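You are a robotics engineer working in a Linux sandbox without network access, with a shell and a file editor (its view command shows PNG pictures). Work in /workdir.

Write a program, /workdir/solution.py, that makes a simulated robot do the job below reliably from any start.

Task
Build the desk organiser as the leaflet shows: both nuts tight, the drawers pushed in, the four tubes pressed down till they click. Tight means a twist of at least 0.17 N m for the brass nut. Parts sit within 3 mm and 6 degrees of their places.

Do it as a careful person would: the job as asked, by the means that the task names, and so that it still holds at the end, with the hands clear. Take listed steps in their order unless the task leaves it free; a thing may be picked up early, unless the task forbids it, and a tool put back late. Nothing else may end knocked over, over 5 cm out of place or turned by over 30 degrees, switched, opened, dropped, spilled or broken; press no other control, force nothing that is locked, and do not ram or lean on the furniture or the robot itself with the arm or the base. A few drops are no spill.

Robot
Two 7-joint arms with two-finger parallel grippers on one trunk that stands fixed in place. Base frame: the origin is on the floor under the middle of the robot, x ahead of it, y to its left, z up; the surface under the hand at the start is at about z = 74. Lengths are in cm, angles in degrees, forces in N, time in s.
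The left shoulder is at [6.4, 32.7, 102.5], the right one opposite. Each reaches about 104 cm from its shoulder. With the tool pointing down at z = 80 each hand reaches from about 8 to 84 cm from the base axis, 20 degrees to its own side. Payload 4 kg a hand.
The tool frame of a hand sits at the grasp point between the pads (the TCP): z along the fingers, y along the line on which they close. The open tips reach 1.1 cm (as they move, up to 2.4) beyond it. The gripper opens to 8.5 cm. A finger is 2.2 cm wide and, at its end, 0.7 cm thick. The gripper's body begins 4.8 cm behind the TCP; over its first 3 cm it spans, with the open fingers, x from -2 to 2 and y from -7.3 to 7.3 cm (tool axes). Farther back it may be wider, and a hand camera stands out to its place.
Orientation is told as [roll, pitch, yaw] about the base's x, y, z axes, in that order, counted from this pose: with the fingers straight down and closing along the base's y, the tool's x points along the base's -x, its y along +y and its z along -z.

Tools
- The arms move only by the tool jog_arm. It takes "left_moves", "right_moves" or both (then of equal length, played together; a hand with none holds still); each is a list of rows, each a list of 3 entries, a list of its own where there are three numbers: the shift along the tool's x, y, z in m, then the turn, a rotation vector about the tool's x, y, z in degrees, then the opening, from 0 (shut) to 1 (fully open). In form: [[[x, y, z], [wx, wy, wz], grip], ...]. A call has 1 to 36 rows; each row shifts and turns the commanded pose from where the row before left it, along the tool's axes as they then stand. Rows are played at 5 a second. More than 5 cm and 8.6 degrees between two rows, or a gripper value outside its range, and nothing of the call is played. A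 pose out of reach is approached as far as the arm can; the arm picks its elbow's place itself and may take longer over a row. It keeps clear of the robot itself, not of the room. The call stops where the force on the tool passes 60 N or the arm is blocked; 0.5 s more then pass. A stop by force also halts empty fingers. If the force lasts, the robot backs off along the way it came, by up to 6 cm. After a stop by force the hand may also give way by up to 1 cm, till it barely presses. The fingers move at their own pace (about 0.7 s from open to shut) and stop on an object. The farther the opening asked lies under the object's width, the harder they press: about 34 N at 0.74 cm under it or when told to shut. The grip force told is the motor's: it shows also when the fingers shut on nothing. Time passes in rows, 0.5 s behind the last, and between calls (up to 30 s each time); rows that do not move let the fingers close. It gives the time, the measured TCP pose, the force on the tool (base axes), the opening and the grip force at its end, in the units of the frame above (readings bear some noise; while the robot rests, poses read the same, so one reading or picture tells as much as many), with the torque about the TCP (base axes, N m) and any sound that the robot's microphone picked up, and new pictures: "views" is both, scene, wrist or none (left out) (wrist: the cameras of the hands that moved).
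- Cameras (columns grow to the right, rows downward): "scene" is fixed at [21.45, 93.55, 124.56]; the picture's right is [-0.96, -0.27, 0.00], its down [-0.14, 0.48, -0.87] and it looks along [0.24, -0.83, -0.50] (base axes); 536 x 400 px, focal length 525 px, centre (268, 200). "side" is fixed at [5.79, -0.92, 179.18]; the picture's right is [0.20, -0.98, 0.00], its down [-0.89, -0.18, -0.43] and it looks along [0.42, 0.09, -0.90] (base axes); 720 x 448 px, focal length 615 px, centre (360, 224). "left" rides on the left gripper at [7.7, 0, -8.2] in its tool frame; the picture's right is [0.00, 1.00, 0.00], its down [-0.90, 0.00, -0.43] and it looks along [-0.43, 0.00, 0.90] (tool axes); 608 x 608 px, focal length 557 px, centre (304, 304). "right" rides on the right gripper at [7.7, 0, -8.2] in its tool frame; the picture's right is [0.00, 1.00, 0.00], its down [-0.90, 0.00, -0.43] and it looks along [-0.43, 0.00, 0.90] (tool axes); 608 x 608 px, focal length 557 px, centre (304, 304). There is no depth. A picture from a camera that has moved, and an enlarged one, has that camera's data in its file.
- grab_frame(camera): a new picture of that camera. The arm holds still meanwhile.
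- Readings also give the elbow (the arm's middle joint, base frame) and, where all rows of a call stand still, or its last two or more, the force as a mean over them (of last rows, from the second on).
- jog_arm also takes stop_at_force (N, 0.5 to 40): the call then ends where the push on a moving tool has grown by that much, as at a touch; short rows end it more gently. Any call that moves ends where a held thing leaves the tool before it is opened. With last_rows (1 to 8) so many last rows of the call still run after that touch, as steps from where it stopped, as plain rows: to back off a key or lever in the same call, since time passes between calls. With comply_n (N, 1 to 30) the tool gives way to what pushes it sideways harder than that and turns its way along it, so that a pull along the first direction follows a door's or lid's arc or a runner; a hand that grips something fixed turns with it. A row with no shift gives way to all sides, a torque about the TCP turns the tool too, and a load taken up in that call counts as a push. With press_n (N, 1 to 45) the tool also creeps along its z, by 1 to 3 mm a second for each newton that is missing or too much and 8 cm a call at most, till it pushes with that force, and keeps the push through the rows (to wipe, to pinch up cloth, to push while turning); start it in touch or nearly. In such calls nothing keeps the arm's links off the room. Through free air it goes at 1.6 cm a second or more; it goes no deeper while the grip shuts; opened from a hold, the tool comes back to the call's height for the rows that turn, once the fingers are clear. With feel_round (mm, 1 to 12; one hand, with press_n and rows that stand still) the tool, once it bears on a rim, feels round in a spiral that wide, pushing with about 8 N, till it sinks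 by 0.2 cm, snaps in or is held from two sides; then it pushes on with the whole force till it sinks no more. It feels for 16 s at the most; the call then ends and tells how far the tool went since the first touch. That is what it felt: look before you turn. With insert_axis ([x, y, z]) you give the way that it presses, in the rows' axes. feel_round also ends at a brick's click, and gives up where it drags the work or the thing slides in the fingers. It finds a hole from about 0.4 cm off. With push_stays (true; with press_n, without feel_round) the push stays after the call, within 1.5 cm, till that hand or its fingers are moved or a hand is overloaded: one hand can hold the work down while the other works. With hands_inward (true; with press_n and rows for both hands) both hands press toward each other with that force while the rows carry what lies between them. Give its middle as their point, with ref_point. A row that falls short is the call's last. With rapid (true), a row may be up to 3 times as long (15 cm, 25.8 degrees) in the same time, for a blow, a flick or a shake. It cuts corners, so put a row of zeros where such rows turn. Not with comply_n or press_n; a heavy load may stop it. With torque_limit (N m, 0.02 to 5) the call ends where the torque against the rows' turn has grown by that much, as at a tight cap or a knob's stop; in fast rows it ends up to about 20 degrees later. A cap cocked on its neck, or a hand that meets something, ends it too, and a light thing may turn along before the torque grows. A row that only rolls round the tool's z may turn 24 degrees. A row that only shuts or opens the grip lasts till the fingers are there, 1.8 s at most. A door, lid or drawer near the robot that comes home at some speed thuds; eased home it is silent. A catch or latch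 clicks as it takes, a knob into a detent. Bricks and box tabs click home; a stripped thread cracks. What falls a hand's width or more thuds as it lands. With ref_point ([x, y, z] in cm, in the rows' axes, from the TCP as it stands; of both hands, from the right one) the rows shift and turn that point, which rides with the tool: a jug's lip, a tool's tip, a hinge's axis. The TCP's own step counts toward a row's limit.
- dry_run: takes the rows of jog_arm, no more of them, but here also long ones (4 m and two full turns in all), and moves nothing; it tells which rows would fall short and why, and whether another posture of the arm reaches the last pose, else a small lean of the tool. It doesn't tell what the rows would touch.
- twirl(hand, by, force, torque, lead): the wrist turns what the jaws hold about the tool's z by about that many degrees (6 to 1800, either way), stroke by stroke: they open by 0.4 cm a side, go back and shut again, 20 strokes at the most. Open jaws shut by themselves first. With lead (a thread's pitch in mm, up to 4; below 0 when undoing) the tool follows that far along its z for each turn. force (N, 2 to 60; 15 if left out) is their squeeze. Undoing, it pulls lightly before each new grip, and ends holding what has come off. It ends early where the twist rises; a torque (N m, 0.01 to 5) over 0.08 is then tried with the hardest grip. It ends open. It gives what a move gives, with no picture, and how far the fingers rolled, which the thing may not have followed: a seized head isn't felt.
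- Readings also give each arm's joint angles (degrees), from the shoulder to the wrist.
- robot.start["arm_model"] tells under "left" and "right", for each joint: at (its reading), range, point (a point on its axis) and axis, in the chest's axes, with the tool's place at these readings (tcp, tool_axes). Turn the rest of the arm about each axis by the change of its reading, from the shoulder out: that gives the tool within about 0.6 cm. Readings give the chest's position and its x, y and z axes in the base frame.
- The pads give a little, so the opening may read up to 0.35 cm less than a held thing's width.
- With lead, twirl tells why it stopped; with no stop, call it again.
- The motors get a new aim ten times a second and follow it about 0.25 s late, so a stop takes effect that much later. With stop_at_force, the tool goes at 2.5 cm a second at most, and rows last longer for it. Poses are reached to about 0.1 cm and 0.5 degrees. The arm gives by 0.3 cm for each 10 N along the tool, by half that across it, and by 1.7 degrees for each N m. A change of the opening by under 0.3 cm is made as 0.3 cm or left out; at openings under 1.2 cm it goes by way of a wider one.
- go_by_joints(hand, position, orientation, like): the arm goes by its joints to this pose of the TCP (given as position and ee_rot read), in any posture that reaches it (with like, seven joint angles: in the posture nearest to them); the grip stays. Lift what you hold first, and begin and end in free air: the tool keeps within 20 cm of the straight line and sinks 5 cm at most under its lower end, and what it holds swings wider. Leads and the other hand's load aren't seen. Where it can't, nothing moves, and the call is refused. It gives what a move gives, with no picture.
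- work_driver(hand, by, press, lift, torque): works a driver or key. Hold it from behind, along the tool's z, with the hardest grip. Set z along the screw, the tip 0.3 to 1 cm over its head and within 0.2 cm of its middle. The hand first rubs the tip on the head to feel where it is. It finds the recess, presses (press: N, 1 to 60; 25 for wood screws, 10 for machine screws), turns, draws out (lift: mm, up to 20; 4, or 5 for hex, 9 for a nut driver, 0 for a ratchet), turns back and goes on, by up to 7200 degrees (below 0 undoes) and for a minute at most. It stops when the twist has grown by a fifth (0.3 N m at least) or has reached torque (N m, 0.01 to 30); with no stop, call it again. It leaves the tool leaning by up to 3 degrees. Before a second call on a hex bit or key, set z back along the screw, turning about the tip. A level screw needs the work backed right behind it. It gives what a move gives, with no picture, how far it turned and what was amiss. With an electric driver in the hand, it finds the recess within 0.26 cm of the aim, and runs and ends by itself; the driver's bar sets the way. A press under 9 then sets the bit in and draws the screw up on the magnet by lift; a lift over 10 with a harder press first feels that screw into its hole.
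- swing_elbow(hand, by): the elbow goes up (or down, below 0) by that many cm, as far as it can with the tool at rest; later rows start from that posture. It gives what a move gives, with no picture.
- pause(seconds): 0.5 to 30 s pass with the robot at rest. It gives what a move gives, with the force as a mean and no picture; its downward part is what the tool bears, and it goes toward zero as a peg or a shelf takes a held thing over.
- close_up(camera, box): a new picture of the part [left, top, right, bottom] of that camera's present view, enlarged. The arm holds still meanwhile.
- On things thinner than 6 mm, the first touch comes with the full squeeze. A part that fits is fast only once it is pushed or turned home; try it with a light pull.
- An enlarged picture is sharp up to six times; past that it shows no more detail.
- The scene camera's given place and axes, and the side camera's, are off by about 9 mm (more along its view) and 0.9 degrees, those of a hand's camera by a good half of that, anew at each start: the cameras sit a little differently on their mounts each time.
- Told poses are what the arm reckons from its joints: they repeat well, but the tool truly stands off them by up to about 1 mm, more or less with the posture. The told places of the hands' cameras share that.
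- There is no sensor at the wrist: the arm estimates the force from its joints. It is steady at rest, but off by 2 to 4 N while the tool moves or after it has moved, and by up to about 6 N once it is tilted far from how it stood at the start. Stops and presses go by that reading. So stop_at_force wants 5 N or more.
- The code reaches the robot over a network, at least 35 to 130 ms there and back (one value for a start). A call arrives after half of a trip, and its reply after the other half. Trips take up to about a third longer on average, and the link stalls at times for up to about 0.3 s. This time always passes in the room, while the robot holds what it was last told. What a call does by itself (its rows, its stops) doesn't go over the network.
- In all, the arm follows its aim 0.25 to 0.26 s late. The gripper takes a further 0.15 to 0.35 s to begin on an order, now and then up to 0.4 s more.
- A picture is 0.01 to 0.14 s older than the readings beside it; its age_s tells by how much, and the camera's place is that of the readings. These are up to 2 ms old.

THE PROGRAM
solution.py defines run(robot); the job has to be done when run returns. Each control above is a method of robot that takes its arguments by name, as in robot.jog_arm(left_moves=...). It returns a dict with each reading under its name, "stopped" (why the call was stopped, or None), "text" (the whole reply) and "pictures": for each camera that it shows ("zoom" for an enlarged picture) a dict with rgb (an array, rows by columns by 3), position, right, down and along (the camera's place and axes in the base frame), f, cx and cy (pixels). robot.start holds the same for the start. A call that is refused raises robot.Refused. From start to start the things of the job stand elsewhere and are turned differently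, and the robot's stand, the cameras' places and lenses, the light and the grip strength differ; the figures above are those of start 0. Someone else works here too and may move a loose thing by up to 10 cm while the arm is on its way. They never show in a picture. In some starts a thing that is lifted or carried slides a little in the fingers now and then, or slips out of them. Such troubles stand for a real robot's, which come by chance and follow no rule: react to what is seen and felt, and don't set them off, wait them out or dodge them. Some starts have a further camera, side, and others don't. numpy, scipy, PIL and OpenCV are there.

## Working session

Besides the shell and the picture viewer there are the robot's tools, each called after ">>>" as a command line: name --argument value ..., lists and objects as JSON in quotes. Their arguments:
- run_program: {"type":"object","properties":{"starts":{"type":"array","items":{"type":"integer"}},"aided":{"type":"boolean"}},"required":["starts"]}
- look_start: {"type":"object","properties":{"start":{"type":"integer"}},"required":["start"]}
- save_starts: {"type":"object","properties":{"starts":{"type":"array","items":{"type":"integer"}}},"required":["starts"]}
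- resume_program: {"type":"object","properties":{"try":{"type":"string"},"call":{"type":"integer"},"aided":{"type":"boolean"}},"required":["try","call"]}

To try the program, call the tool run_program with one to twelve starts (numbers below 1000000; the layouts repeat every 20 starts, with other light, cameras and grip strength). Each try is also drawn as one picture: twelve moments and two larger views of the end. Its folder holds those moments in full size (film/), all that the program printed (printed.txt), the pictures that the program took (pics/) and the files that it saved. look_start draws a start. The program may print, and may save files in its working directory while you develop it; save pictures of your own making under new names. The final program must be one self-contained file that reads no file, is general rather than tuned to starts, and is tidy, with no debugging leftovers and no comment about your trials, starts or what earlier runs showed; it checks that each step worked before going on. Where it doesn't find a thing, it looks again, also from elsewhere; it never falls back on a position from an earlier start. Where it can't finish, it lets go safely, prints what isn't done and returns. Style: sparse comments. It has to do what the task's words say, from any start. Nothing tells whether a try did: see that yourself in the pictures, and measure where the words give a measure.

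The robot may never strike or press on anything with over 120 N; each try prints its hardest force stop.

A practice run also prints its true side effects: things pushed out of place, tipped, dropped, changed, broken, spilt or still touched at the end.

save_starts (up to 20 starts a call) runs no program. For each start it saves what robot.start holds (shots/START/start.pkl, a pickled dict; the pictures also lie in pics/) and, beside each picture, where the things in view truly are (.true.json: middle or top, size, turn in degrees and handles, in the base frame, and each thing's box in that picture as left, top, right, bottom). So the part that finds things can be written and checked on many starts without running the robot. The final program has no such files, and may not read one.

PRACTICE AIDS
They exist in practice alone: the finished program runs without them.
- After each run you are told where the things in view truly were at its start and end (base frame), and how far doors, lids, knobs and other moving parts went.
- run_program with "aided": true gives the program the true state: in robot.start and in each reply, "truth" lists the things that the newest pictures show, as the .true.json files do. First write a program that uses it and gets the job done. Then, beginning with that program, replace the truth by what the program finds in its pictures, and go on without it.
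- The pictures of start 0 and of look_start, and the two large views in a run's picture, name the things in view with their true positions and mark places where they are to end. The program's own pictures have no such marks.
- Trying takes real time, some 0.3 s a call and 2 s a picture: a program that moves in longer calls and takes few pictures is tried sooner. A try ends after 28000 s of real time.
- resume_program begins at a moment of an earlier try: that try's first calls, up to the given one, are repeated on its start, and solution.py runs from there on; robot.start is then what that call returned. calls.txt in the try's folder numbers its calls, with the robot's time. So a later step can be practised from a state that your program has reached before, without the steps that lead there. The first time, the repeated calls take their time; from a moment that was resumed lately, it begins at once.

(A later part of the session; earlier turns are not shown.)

```bash
cd /workdir && wc -l src/*.py && cat dev/make.sh && cat src/j_builder.py
```

```text
   138 src/a_math.py
    83 src/b_arm.py
   217 src/c_hand.py
   244 src/d_parts.py
   378 src/e_vision.py
   276 src/f_world.py
   263 src/g_grasps.py
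   213 src/h_eyes.py
   247 src/i_handling.py
   421 src/j_builder.py
  2480 total
#!/bin/bash
# make.sh [final | extra dev files]
cd /workdir
if [ "$1" = final ]; then cat src/*.py > solution.py; else cat src/*.py dev/trace.py "$@" > solution.py; fi
python -m py_compile solution.py


PITCH, NUT_GAP, FREE_TURN, SNUG, TIGHT = 0.08, 0.45, 1770, 0.06, 0.25
DRAWER_OUT = 4.6


class Job:
    def __init__(self, name, kind, x, y, z):
        self.name, self.kind, self.seat = name, kind, flat(x, y, z)
        self.thing, self.turned, self.tries, self.presses = None, 0.0, 0, 0
        self.done = self.doubtful = self.checked = self.clicked = False
        # Where the hand lets go of the part.
        self.first = self.seat.shifted({"drawer": -DRAWER_OUT * X, "nut": 0.35 * Z}.get(kind, 0))
        self.entry = {"deck": 1.8, "nut": 0.9, "reel": 1.7}.get(kind, 0.8)
        # From here the part does not hide the places that it goes into.
        self.peek = {"deck": vec(4, 0, 6), "wall": vec(0, -2 if y > 5 else 2, 3.2),
                     "drawer": vec(-6.5, 0, 5)}.get(kind, (self.entry + 2) * Z)


def leaflet_steps():
    return [[Job(f"{side} wall", "wall", 0, y, FLOOR_TOP) for side, y in (("right", -10), ("middle", 0), ("left", 10))],
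            [Job("deck", "deck", 0, 0, FLOOR_TOP + WALL_HEIGHT)],
            [Job(f"{side} nut", "nut", *rod, DECK_TOP) for side, rod in zip(("left", "right"), RODS)],
            [Job(f"{side} drawer", "drawer", -0.5, y, FLOOR_TOP) for side, y in (("left", 5), ("right", -5))],
            [Job(f"{colour} tube", colour, *hole, DECK_TOP) for colour, hole in TUBE_HOLES.items()],
            [Job(f"{side} cheek", "cheek", 0, y, DECK_TOP) for side, y in (("inner", -2.8), ("outer", -5.6))]
            + [Job("divider", "divider", 0, -8.2, DECK_TOP)],
            [Job("reel", "reel", 0, -4.2, DECK_TOP + 3.1)]]


def rolls(tool):
    return [tool @ Pose(R=turn(Z, a)) for a in (85, 0, -85, 0)]


class Builder(Handler):
    def __init__(self, robot):
        super().__init__(robot)
        self.steps = leaflet_steps()
        self.jobs, self.lost = sum(self.steps, []), []

    def build(self):
        self.persist("survey", self.survey)
        self.assemble()

    def assemble(self):
        for _ in range(3):
            for step in self.steps:
                self.take(step)
            self.persist("last look", self.review)
            if all(job.done for job in self.jobs):
                break

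    def take(self, step):
        """A part that cannot be got at waits till the others of its step are out of the way."""
        for attempt in range(4):
            if attempt == 2:
                self.persist("new survey", self.take_stock)
            for job in step:
                if not job.done:
                    with contextlib.suppress(Blocked):
                        self.install(job)
            if all(job.done for job in step):
                return
        raise Trouble("a part cannot be got at")

    def install(self, job):
        def step():
            try:
                if not job.thing:
                    self.build_in(*self.fetch(job), job)
                if not job.checked:
                    self.check(job, self.look_at(self.looker(job.thing.middle), job.thing.middle, 28, 0, -5))
                self.finish(job)
                job.done = True
            finally:
                job.doubtful = True

        self.persist(job.name, step)
        for hand in self.hands:
            hand.shunned.clear()

    def persist(self, name, step):
        trouble = None
        for _ in range(9):
            try:
                if trouble:
                    self.recover(trouble)
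                return step()
            except (Trouble, self.robot.Refused) as error:
                print(f"{name}: {error}")
                if isinstance(error, Blocked):
                    raise
                trouble = error
        raise Trouble(f"{name}: given up")

    def leave(self):
        """Sets down what is still held and takes the hands clear."""
        def clear():
            for hand in self.hands:
                if hand.load:
                    self.put_away(hand)
            for hand in self.hands:
                self.park(hand)

        self.persist("clearing the hands", clear)

    def recover(self, trouble):
        """Backs the hands off and brings the world up to date."""
        for hand in self.hands:
            try:
                hand.call("pause", seconds=0.5)
            except Dropped:
                self.lost.append((hand.load.kind, hand.pose.p))
                hand.load = None
        for hand in sorted(self.hands, key=lambda h: bool(h.load)):
            if hand.aim.p[2] < 97:
                hand.move(hand.aim.up(3) if hand.load else hand.aim.along(-HOVER))
        if isinstance(trouble, Lost):
            self.find_base()
        while self.lost:
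            self.seek(*self.lost.pop())

    def goal(self, job):
        return self.floor.pose @ (job.first if job.kind == "drawer" else job.seat)

    def path_of(self, job, place):
        """The poses that the tool passes while it builds the part in."""
        start = place.tool.shifted(self.floor.pose.R @ job.peek)
        if job.kind == "drawer":
            return [start, start.at_height(place.tool.p[2]), place.tool, place.hover]
        return [start, place.tool.up(job.peek[2]), place.tool, *(rolls(place.tool) if job.kind == "nut" else ()), place.hover]

    def on_site(self, thing):
        """Whether a loose part lies on the organiser or before it, in the way of the next ones."""
        x, y, _ = self.floor.pose.inv @ thing.middle
        return -18 < x < 7 and abs(y) < 14.5

    def fetch(self, job):
        """Gets a part for the job into a hand, in a grasp that it can be built in with."""
        for hand in self.hands:
            if hand.load:
                job.tries += 1
                for place in self.planner.stances(job.kind, [self.goal(job)], hand, hand.grasp, [], 3):
                    start, *later = self.path_of(job, place)
                    if hand.grasp.fine and job.tries % 4 and hand.can_go(start, later, 92):
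                        return hand, place
                self.put_away(hand)
        # Where the fingers have failed at a part several times, it is slid to another place first.
        misses = sum(len(hand.shunned) for hand in self.hands)
        remedies = [self.relay, self.lift_out, self.make_way, self.drag]
        remedies = remedies[2:] + remedies[:2] if misses % 3 == 2 else remedies
        for _ in range(6):
            while len(self.world.all(job.kind)) < KIT.get(job.kind, 1):
                self.seek(job.kind)
            loose = [t for t in self.world.all(job.kind) if not t.seat]
            options = []
            for thing in sorted([t for t in loose if self.on_site(t)] or loose,
                                key=lambda t: norm(t.middle - self.floor.pose.p) + t.pose.tilt):
                thing = thing if thing.sure else self.look_again(thing)
                options.append((thing, self.planner.picks(thing)))
                for pick, later, meeting, place in self.ways(job, *options[-1]):
                    self.pick(thing, pick, later)
                    if meeting:
                        self.pass_on(*meeting)
                        job.doubtful = True
                    return place.hand, place
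            if not any(remedy(t, picks, lambda then: any(self.ways(job, t, then)))
                       for remedy in remedies for t, picks in options):
                break
        raise Blocked(f"no way to hold the {job.name} was found")

    def ways(self, job, thing, picks):
        """Plans that take the thing to the job's place, in one hand or passed on to the other."""
        goals = [self.goal(job)]
        for pick, place in self.planner.direct(thing, picks, goals)[:8]:
            later = [pick.tool, pick.tool.up(HOVER), *self.path_of(job, place)]
            if pick.hand.can_go(pick.hover, later, 92):
                yield pick, later, None, place
        if job.kind in ("nut", "reel", "drawer", "deck"):
            return
        spot = vec(np.clip(self.spare[0], 40, 50), np.clip(self.spare[1], -6, 6), self.world.table + 17)
        places = [s for hand in self.hands for grasp in grasps(job.kind) if grasp.fine
                  for s in self.planner.stances(job.kind, goals, hand, grasp, [thing], 2)]
        for pick in itertools.islice((p for p in sorted(picks, key=lambda s: s.cost) if p.reachable), 8):
            for give, take, place in itertools.islice(self.planner.meetings(job.kind, pick, places, spot), 16):
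                first, second = [pick.tool, pick.tool.up(HOVER), give.tool, give.hover], [take.tool, *self.path_of(job, place)]
                if pick.hand.can_go(pick.hover, first, 92) and take.hand.can_go(take.hover, second, 92):
                    yield pick, first, (give, take, second), place

    def aim(self, hand, job, view, doubt=0.0):
        """Finds the organiser and the held part in a picture; gives the tool's pose with the part at its place."""
        job.doubtful |= self.feel_hold(hand, view, doubt)
        self.fix_base(view)
        return self.tool_for(job, hand, hand.pose @ hand.held)

    def tool_for(self, job, hand, near):
        return nearest_likeness(job.kind, self.goal(job), near) @ hand.held.inv

    def build_in(self, hand, place, job):
        if job.kind == "drawer":
            return self.slide_in(hand, place, job)
        force, rest = {"nut": (6, 0.68), "reel": (6, 0.25)}.get(job.kind, (14, 0.36))
        self.go(hand, self.tool_for(job, hand, place.pose).shifted(self.floor.pose.R @ job.peek), self.path_of(job, place)[1:])
        goal = self.aim(hand, job, hand.look())
        hand.move(goal.up(job.peek[2]), goal.up(job.entry + 1.2))
        if job.doubtful and job.kind != "nut":
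            self.look_at_hold(hand, self.goal(job).p + 2 * Z)
            goal = self.tool_for(job, hand, hand.pose @ hand.held)
        corners = hand.held @ hand.load.shape.corners
        heights = (goal @ corners)[:, 2]
        hand.settle(goal.up(job.entry + 0.4), corners[heights < heights.min() + 0.7])
        clicks = hand.clicks
        for radius in (0, 0.15, 0.25, 0.35):
            if radius:
                hand.wiggle(radius, min(force / 30, hand.aim.p[2] - goal.p[2]))
            hand.touch(goal.up(-0.3), force)
            if hand.pose.p[2] - goal.p[2] < rest or hand.clicks > clicks:
                break
        else:
            raise Trouble(f"the {job.kind} does not go into its place")
        if job.kind in TUBE_LENGTHS:
            if hand.clicks == clicks:
                hand.touch(hand.aim.up(-3), 28, 0.15)
            job.clicked = hand.clicks > clicks
        elif job.kind != "nut" and hand.pose.p[2] < goal.p[2] - 0.19:
            hand.touch(goal.up(-0.8), force)
            if hand.pose.p[2] < goal.p[2] - 0.65:
                raise Trouble(f"the {job.kind} does not touch down where it should")
        self.enter(job, hand)
        if job.kind == "nut":
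            self.twirl(hand, job, 360, SNUG)
        else:
            self.let_go(hand)
        self.check(job, hand.look())

    def enter(self, job, hand):
        """Counts the held part as built in."""
        job.thing, job.turned, job.checked = self.put_off(hand), 0.0, False
        job.thing.seat = job.first
        self.move_base(self.floor.pose)

    def slide_in(self, hand, place, job):
        """Enters the drawer under the other hand's camera; the organiser is too light to stop a wrong push."""
        def out(by, rise=0.14):
            return goal.shifted(self.floor.pose.R @ vec(-by, 0, rise))

        goal = self.tool_for(job, hand, place.pose)
        self.go(hand, out(6.5, 5), self.path_of(job, place)[1:])
        watcher = self.watch(hand, self.goal(job) @ vec(-2, 0, 3), 45)
        goal = self.aim(hand, job, watcher.look(), 0.1)
        hand.move(out(6.5, 5), out(5.6, 0.6))
        for _ in range(2):
            goal = self.aim(hand, job, watcher.look(), 0.1)
            hand.settle(out(5.4), hand.held @ hand.load.shape.corners, self.floor.pose.R[:, 0])
        base = self.floor.pose
        try:
            for by in (3.4, 0):
                hand.touch(out(by), 8, 0.3)
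                self.fix_base(watcher.look())
                if norm(hand.pose.p - out(by).p) > 0.5 or norm(self.floor.pose @ job.seat.p - base @ job.seat.p) > 0.3:
                    raise Trouble("the drawer does not go into its bay")
        except Trouble:
            hand.move(out(6.5))
            raise
        self.enter(job, hand)
        job.checked = True
        self.let_go(hand)

    def measure(self, job, thing, view, slack=2.0):
        """The part's fit in the picture, and its pose counted from its place."""
        others = [(t.shape, t.pose, -0.025) for t in self.world.things if t.seat and t is not thing] + self.in_the_way()
        fit = self.world.fit(job.kind, thing.pose, [view], [t for t in self.world.things if t.seat] + [thing], others, slack=slack)
        return fit, nearest_likeness(job.kind, (self.floor.pose @ job.seat).inv @ fit.pose, Pose())

    def check(self, job, view):
        """Looks whether the part that was let go sits at its place."""
        self.fix_base(view)
        fit, off = self.measure(job, job.thing, view)
        miss = norm(off.p + job.seat.p - job.first.p)
        job.checked = job.clicked or (fit.support > 0.55 and miss < (0.45 if job.kind == "nut" else 0.25) and off.tilt < 4)
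        if not job.checked:
            job.thing.seat, job.thing.pose, job.thing = None, fit.pose, None
            raise Trouble(f"the {job.kind} does not sit at its place")

    def finish(self, job):
        if job.kind == "drawer":
            self.push_home(job)
        elif job.kind in TUBE_LENGTHS and not job.clicked:
            self.press_down(job)
        elif job.kind == "nut":
            # A nut that bears on the deck alone levers its other end up, so both stop short of it at first.
            while job.turned < FREE_TURN:
                self.screw(job, min(720, FREE_TURN + 6 - job.turned), SNUG)
            other = next(j for j in self.jobs if j.kind == "nut" and j is not job)
            for nut, torque in ((job, SNUG), (other, TIGHT), (job, TIGHT), (other, TIGHT)) if other.thing else ():
                # A weak grip slips before the full twist; the lesser ones still leave a margin.
                if not any(self.screw(nut, 640, share * torque) for share in (1, 1, 0.9, 0.82)):
                    raise Trouble(f"the {nut.name} does not get tight")

    def twirl(self, hand, job, by, torque):
        """Screws a nut on; tells whether the twist rose to the torque."""
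        text = hand.call("twirl", by=by, force=20, torque=torque, lead=10 * PITCH)["text"]
        rolled = re.search(r"fingers rolled: (-?[\d.]+)", text)
        job.turned += float(rolled.group(1)) if rolled else by
        hand.opening = hand.width if hand.width > 3 else 0.0
        hand.set_opening(grasps("nut")[0].opening)
        hand.move(hand.aim.along(-3.5))
        if "nothing" in text:
            raise Trouble("the fingers lost the nut")
        return "rose to the torque" in text

    def come_to(self, job, choice, then):
        """Brings a hand over a part that is built in, ready for one of these grasps."""
        options = [s for hand in self.hands for grasp in choice
                   for s in self.planner.stances(job.kind, [job.thing.pose], hand, grasp, [job.thing], 5)]
        for stance in sorted(options, key=lambda s: s.cost + s.hand.aim.gap(s.tool)[0] / 30):
            later = [stance.tool, *then(stance.tool)]
            if stance.hand.can_go(stance.hover, later, 92):
                stance.hand.set_opening(stance.grasp.opening)
                self.go(stance.hand, stance.tool.along(-3.5), later)
                return stance
        raise Trouble(f"no hand reaches the {job.name}")

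    def press_down(self, job):
        """Takes hold of a tube that stands in its hole and presses it home."""
        stance = self.come_to(job, [g for g in grasps(job.kind) if g.fine], lambda tool: [tool.up(-1)])
        hand, clicks = stance.hand, stance.hand.clicks
        self.fix_base(hand.look())
        self.grip(hand, job.thing, stance.grasp, Pose(job.thing.pose.p, stance.pose.R))
        hand.load = None
        hand.touch(hand.aim.up(-3), 38, 0.15)
        self.let_go(hand)
        job.clicked, job.presses = hand.clicks > clicks, job.presses + 1
        if not job.clicked and job.presses < 3:
            raise Trouble("no click was heard")

    def screw(self, job, by, torque):
        """Turns a nut that is on its rod."""
        nut = job.thing
        nut.seat = job.seat.up(max(NUT_GAP - PITCH * job.turned / 360, 0))
        self.move_base(self.floor.pose)
        stance = self.come_to(job, grasps("nut")[:6], rolls)
        hand = stance.hand
        view = hand.look()
        self.fix_base(view)
        fit, off = self.measure(job, nut, view)
        if fit.support < 0.55 or norm(off.p[:2]) > 0.3:
            self.world.things.remove(nut)
            job.thing = None
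            raise Trouble("the nut is not on its rod")
        if off.p[2] - (nut.seat.p - job.seat.p)[2] > 0.22:
            job.turned -= 360
        tool = stance.tool.shifted(nut.pose.p - stance.pose.p)
        hand.settle(tool.along(-1.6))
        hand.touch(tool, 8, 0.4)
        if hand.pose.gap(tool)[0] > 0.3:
            raise Trouble("the fingers met something on their way to the nut")
        return self.twirl(hand, job, by, torque) and off.p[2] < 0.35

    def push_home(self, job):
        """Pushes the drawer in by its knob with the fingertips."""
        drawer = job.thing

        def pushing(out, pitch):
            R = tool_pose(KNOB, self.floor.pose.yaw, pitch).R
            return Pose(self.floor.pose @ job.seat @ (KNOB - vec(out, 0, 0.25)) - R @ vec(-1.1, 0, tip_reach(0)), R)

        def cost(option):
            hand, pitch = option
            room = self.world.room(gripper(0), pushing(0, pitch), [drawer])
            return hand.strain(pushing(0, pitch)) + hand.aim.gap(pushing(0, pitch))[0] / 15 + 10 * max(0.6 - room, 0)

        hand, pitch = min(itertools.product(self.hands, (-4, -15, -30)), key=cost)
        hand.set_opening(0)
        out = job.seat.p[0] - drawer.seat.p[0]
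        self.go(hand, pushing(out + 1.5, pitch), [pushing(0, pitch)])
        for beyond in (0.15, 0.3):
            hand.touch(pushing(-beyond, pitch), 8, 0.25)
            hand.move(pushing(2, pitch), pushing(4, pitch).up(14))
            view = hand.look()
            drawer.seat = job.seat
            self.move_base(self.floor.pose)
            self.fix_base(view)
            fit, off = self.measure(job, drawer, view, 0.1)
            if fit.support > 0.55 and fit.marks > 0 and norm(off.p[1:]) < 0.3 and off.p[0] > -0.15:
                return
            hand.move(pushing(2, pitch))
        raise Trouble("the drawer does not go in")

    def review(self):
        """Looks whether the parts that only rest in the organiser are still at their places."""
        middle = self.floor.pose @ vec(-2, -2, 6)
        hand, amiss = self.looker(middle), [job for job in self.jobs if job.kind in ("drawer", "cheek", "divider", "reel")]
        for yaw in (-15, -35, 55):
            view = self.look_at(hand, middle, 35, yaw)
            self.fix_base(view)
            for job in list(amiss):
                fit, off = self.measure(job, job.thing, view, 0.3 if job.kind == "drawer" else 2)
                if fit.count < 20 or (fit.support > 0.5 and norm(off.p) < 0.3):
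                    amiss.remove(job)
            if not amiss:
                return
        for job in amiss:
            print(f"{job.name}: no longer at its place")
            job.done = False
            if job.kind == "drawer":
                job.thing.seat = job.first
            else:
                self.world.things.remove(job.thing)
                job.thing = None


def run(robot):
    builder = Builder(robot)
    for step in (builder.build, builder.leave):
        try:
            step()
        except Trouble as error:
            print(error)
    left = [job.name for job in builder.jobs if not job.done or (job.kind in TUBE_LENGTHS and not job.clicked)]
    print("Not done: " + ", ".join(left) if left else "The organiser is built.")
```

```bash
cd /workdir && cat src/i_handling.py
```

```text
class Handler(Eyes):
    """Taking parts, passing them from hand to hand and setting them down."""

    def __init__(self, robot):
        super().__init__(robot)
        self.planner, self.dragged = Planner(self.world, self.hands), []

    def confirm(self, thing, pose, views):
        """Finds the thing near that pose in close pictures."""
        world, kind, spot = self.world, thing.kind, (pose @ thing.shape.middle)[:2]
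        fit = world.refit(kind, pose, views, [thing])
        if fit.support < 0.75 and len(views) > 1:
            newest = world.refit(kind, pose, views[-1:], [thing])
            fit = fit if 0.45 < newest.support < fit.support else newest
        best = world.right_way_round(kind, fit, [thing])
        for other in world.find(kind, views[-1:], spot - 3, spot + 3, [thing], loose=True) if best.support < 0.8 else ():
            if other.support > max(best.support + 0.12, 0.7) and other.count > 0.6 * best.count / len(best.views):
                best = other
        if best.support < 0.55 or best.colour < 0.4:
            self.look_again(thing)
            raise Trouble(f"the {kind} is not where it was")
        thing.pose = best.pose
        same = nearest_likeness(kind, best.pose, pose)
        if best is not fit and (same.gap(pose)[0] > 0.8 or same.gap(pose)[1] > 10):
            raise Trouble(f"the {kind} lies otherwise than it seemed")
        return same

    def pick(self, thing, stance, later):
        hand, grasp = stance.hand, stance.grasp
        hand.set_opening(grasp.opening)
        self.go(hand, stance.hover, later)
        views = [hand.look()]
        pose = self.confirm(thing, stance.pose, views)
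        hand.move((pose @ grasp.tool).along(-3.0))
        views.append(hand.look())
        pose = self.confirm(thing, pose, views)
        try:
            self.grip(hand, thing, grasp, pose)
        except Trouble:
            thing.sure = False
            hand.shunned.append(pose @ grasp.tool)
            raise
        self.world.things.remove(thing)
        hand.move(hand.aim.up(1.5), step=0.5)

    def grip(self, hand, thing, grasp, pose):
        tool = pose @ grasp.tool
        hand.move(tool.along(-2.6))
        hand.touch(tool, 8, 0.5)
        if hand.pose.gap(tool)[0] > 0.3:
            raise Trouble(f"the fingers met something on their way to the {thing.kind}")
        hand.set_opening(0)
        if abs(hand.width - grasp.width) > 0.3:
            hand.set_opening(grasp.opening)
            raise Trouble(f"the fingers missed the {thing.kind}")
        held = hand.pose.inv @ pose
        R = aligning(held.R @ grasp.tool.R[:, 1], Y) @ held.R
        hand.load, hand.grasp, hand.held = thing, grasp, Pose(held @ grasp.point * (1, 0, 1) - R @ grasp.point, R)

    def put_off(self, hand):
        """Enters the held part among the things on the table."""
        thing, hand.load = hand.load, None
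        thing.pose = hand.pose @ hand.held
        self.world.things.append(thing)
        return thing

    def let_go(self, hand):
        hand.set_opening(hand.grasp.opening)
        hand.move(hand.aim.along(-HOVER))

    def feel_hold(self, hand, view, doubt=0.0):
        """Finds how the part sits in the fingers; tells whether it has slid or turned between the pads."""
        own = norm(view.tool.p - hand.pose.p) < 1
        tool = view.tool if own else hand.pose
        shape, pose, point = hand.load.shape, tool @ hand.held, hand.grasp.point
        blockers = [] if own else self.in_the_way(loads=False) + self.world.blockers()

        def fitted(start, down, swing):
            about = np.eye(6)
            about[:3, 3:] = -np.radians(np.cross(np.eye(3), point))
            turns = (0.7, swing, 0.5) if own or doubt else (0.3, swing, 0.15)
            prior = spread(vec(0.1, 0.06, down) + doubt, turns, (tool.inv @ start).R.T)
            if hand.load.kind in ROUND:
                prior[3:, 3:] += 10 * np.outer(ROUND[hand.load.kind], ROUND[hand.load.kind])
            return Fit(shape, start, [view], about.T @ prior @ about, blockers, 0.25 + doubt)

        stayed = fitted(pose, 0.07, 1.5)
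        fits = [fitted(p, 0.25, 4) for p in slides(view, shape, pose, point, tool, blockers, not own and stayed.support < 0.6)]
        fits = [f for f in fits if f.support > max(stayed.support + 0.06, 0.6)
                and (not own or (f.pose @ point - pose @ point) @ tool.R[:, 2] > -0.06)]
        fit = max(fits, key=lambda f: f.support, default=stayed)
        if fit.support < 0.5 or (hand.load.kind == "drawer" and fit.marks < -0.5):
            raise Trouble(f"the {hand.load.kind} is not made out in the fingers")
        hand.held = tool.inv @ fit.pose
        return fit is not stayed

    def look_at_hold(self, hand, target):
        """Lets the other hand's camera see the held part from the side, with the organiser as the mark."""
        square_on = hand.sign * (heading(hand.aim.R[:, 1]) - self.floor.pose.yaw)
        view, base = self.watch(hand, target, np.clip(wrap(square_on - 55, 180) + 55, 20, 75)).look(), self.floor.pose
        self.fix_base(view)
        shift = base @ self.floor.pose.inv
        if norm(shift @ target - target) < 0.4:
            view.tool, view.camera = shift @ view.tool, shift @ view.camera
            self.move_base(base)
            self.feel_hold(hand, view)
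        else:
            self.feel_hold(hand, view, 0.1)

    def pass_on(self, give, take, later):
        giver, taker = give.hand, take.hand
        thing = giver.load
        self.go(giver, give.tool, [give.hover])
        self.feel_hold(giver, giver.look())
        taker.set_opening(take.grasp.opening)
        pose = giver.pose @ giver.held @ give.pose.inv @ take.pose
        self.go(taker, (pose @ take.grasp.tool).along(-HOVER - 4), later, alone=False)
        views = []
        for back in (HOVER + 4, HOVER - 1, 3.0):
            taker.move((pose @ take.grasp.tool).along(-back))
            views.append(taker.look())
        fit = self.world.fit(thing.kind, pose, views, extra=self.in_the_way(loads=False), reach=0.3, slack=0.6)
        self.grip(taker, thing, take.grasp, fit.pose if fit.support > 0.65 else pose)
        giver.load = None
        giver.set_opening(give.grasp.opening)
        giver.move(giver.aim.along(-HOVER - 3))

    def set_down(self, hand, place):
        self.go(hand, place.tool.up(3), [place.tool, place.hover])
        with contextlib.suppress(Trouble):
            self.feel_hold(hand, hand.look())
        below = (place.pose @ hand.load.shape.corners)[:, 2].min()
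        low = min((hand.aim @ hand.held @ hand.load.shape.corners)[:, 2].min() - below,
                  (hand.aim @ gripper(hand.width).corners)[:, 2].min() - self.world.table - 0.05)
        hand.touch(hand.aim.up(-low), 7, 0.3)
        self.put_off(hand)
        self.let_go(hand)

    def free_spots(self, thing, near):
        """Level places with room for the thing and the fingers, before the organiser or on a tray, nearest first."""
        world, radius = self.world, min(thing.shape.radius, 5.5)
        spots = np.vstack([grid((-6, -12), (4, 12), 2) + self.spare[:2]]
                          + [(t.pose @ lifted(grid((-12, -8), (12, 8), 2), 0))[:, :2] for t in world.all("board")])
        rings = np.vstack([circle(r, n=16) for r in (0.3 * radius, 0.65 * radius, 0.9 * radius, radius + 1.5)])
        for spot in sorted(spots, key=lambda s: norm((s - near[:2]) * (2, 1))):
            levels = world.level(rings[:48] + spot, [thing])
            points = lifted(rings + spot, levels[0] + 0.6)
            if np.ptp(levels) < 0.1 and not any(clearance(t.shape.prisms, t.pose.inv @ points).min() < 0.5
                                                for t in world.things if t is not thing):
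                yield vec(*spot, levels[0])

    def layings(self, thing):
        """For each way to rest, from upright on, free poses: before the organiser, or close by."""
        spots = list(itertools.islice(self.free_spots(thing, self.spare), 2))
        spots += [s for s in itertools.islice(self.free_spots(thing, thing.middle), 1) if norm((s - thing.middle)[:2]) < 5]
        for rest in sorted((r[0] for r in RESTS[thing.kind] if not r[3]), key=lambda r: r.tilt):
            rest = rest.shifted(-(rest @ thing.shape.middle) * (1, 1, 0))
            poses = [flat(*spot, yaw) @ rest for spot in spots
                     for yaw in (range(0, 360, 45) if rest.tilt or thing.kind != "nut" else (0,))]
            if thing.kind != "deck" or not (rest.tilt or rest.p[2]):
                yield [p for p in poses if self.world.room(thing.shape, p.up(0.5), [thing]) > 0.4]

    def put_away(self, hand):
        """Sets the held part down on a free place, or else where it came from."""
        thing, pose = hand.load, hand.aim @ hand.held
        low = min((pose @ thing.shape.corners)[:, 2].min(), (hand.aim @ gripper(0).corners)[:, 2].min() - 0.8)
        as_held = [pose.shifted(spot - vec(*(pose @ thing.shape.middle)[:2], low))
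                   for spot in itertools.islice(self.free_spots(thing, self.spare), 0, 40, 4)]
        back = Stance(hand, hand.grasp, nearest_likeness(thing.kind, thing.pose, pose), 0)
        places = (place for goals in [*self.layings(thing), as_held]
                  for place in self.planner.stances(thing.kind, goals, hand, hand.grasp, [], 3) if place.reachable)
        thing.sure = False
        self.set_down(hand, next(places, back))

    def lift_out(self, thing, *_):
        """Takes a part out of a tight spot by any hold, and sets it down in the open."""
        for pick in self.planner.last_resorts(thing):
            later = [pick.tool, pick.tool.up(HOVER)]
            if pick.hand.can_go(pick.hover, later, 92):
                self.pick(thing, pick, later)
                self.put_away(pick.hand)
                return True
        return False

    def shove(self, thing, shift):
        """Slides a thing over the table with the shut fingertips; tells whether a hand could get at it."""
        for hand, tool, on_top in itertools.islice(self.planner.presses(thing, shift), 4):
            later = [tool, tool.shifted(shift), tool.shifted(shift).along(-HOVER)]
            if hand.can_go(tool.along(-HOVER), later, 92):
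                hand.set_opening(0)
                self.go(hand, tool.along(-HOVER), later)
                hand.move(tool.along(-1))
                hand.touch(tool.along(1.0 * on_top), 5)
                limits = {"press_n": 7, "stop_at_force": 18} if on_top else {"stop_at_force": 14 if thing.seat else 7}
                hand.play(between(hand.aim, hand.aim.shifted(shift), step=0.4), **limits)
                hand.reckon(afresh=True)
                hand.move(hand.aim.shifted(-0.3 * unit(shift) * (not on_top)).along(-1), hand.aim.along(-HOVER))
                self.find_base()
                return True
        return False

    def make_way(self, thing, *_):
        """Nudges the organiser away from a part that lies close beside it."""
        floor, local = self.floor, self.floor.pose.inv @ thing.middle
        away = floor.pose.R @ ((np.clip(local, floor.shape.low, floor.shape.high) - local) * (1, 1, 0))
        skip = [t for t in self.world.things if t.seat or t is thing]
        for length in (3.5, 2.7, 2.0) if 0 < norm(away) < thing.shape.radius + 2.5 else ():
            end = floor.pose.shifted((length - 0.6) * unit(away))
            if norm(end.p - self.home) < 4.2 and self.world.room(floor.shape, end.up(0.2), skip) > 0.1:
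                thing.sure = False
                return self.shove(self.deck if self.deck.seat else floor, length * unit(away))
        return False

    def drag(self, thing, picks, suits):
        """Slides a part that the fingers cannot get round into the open."""
        def cost(option):
            climb, shift, end = option
            then = self.planner.picks(thing, end)
            tried = sum(norm(place - thing.middle) < 2.5 and angle(way, shift) < 40 for place, way in self.dragged)
            return climb + tried + (len(then) < len(picks) + 3) + 0.3 * (not suits(then))

        if thing.kind == "reel" or (RESTS[thing.kind][0][3] and abs(thing.pose.R[2, 2]) > 0.97):
            return False
        for _, shift, _ in sorted(self.planner.clearings(thing, self.floor.pose.p)[:24], key=cost):
            if self.shove(thing, shift):
                self.dragged.append((thing.middle, shift))
                self.look_again(thing, shift / 2)
                return True
        return False

    def relay(self, thing, picks, suits):
        """Sets a part down on the free table in a pose that suits, or from which it can be turned nearer to upright."""
        rests = list(self.layings(thing))
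        for goals in rests:
            pairs = [pair for goal in goals for pair in self.planner.direct(thing, picks, [goal], fine=False)[:2]]
            for pick, place in sorted(pairs, key=lambda p: p[0].cost + p[1].cost + p[0].pose.gap(p[1].pose)[0] / 10)[:24]:
                later = [pick.tool, pick.tool.up(HOVER), place.tool.up(HOVER), place.tool, place.hover]
                if pick.hand.can_go(pick.hover, later, 92):
                    then, tilt = self.planner.picks(thing, place.pose), place.pose.tilt
                    ahead = [p for poses in rests for p in poses[::3] if p.tilt + 20 < tilt < thing.pose.tilt + 20]
                    if suits(then) or self.planner.direct(thing, then, ahead, fine=False):
                        self.pick(thing, pick, later)
                        self.set_down(pick.hand, place)
                        return True
        return False
```

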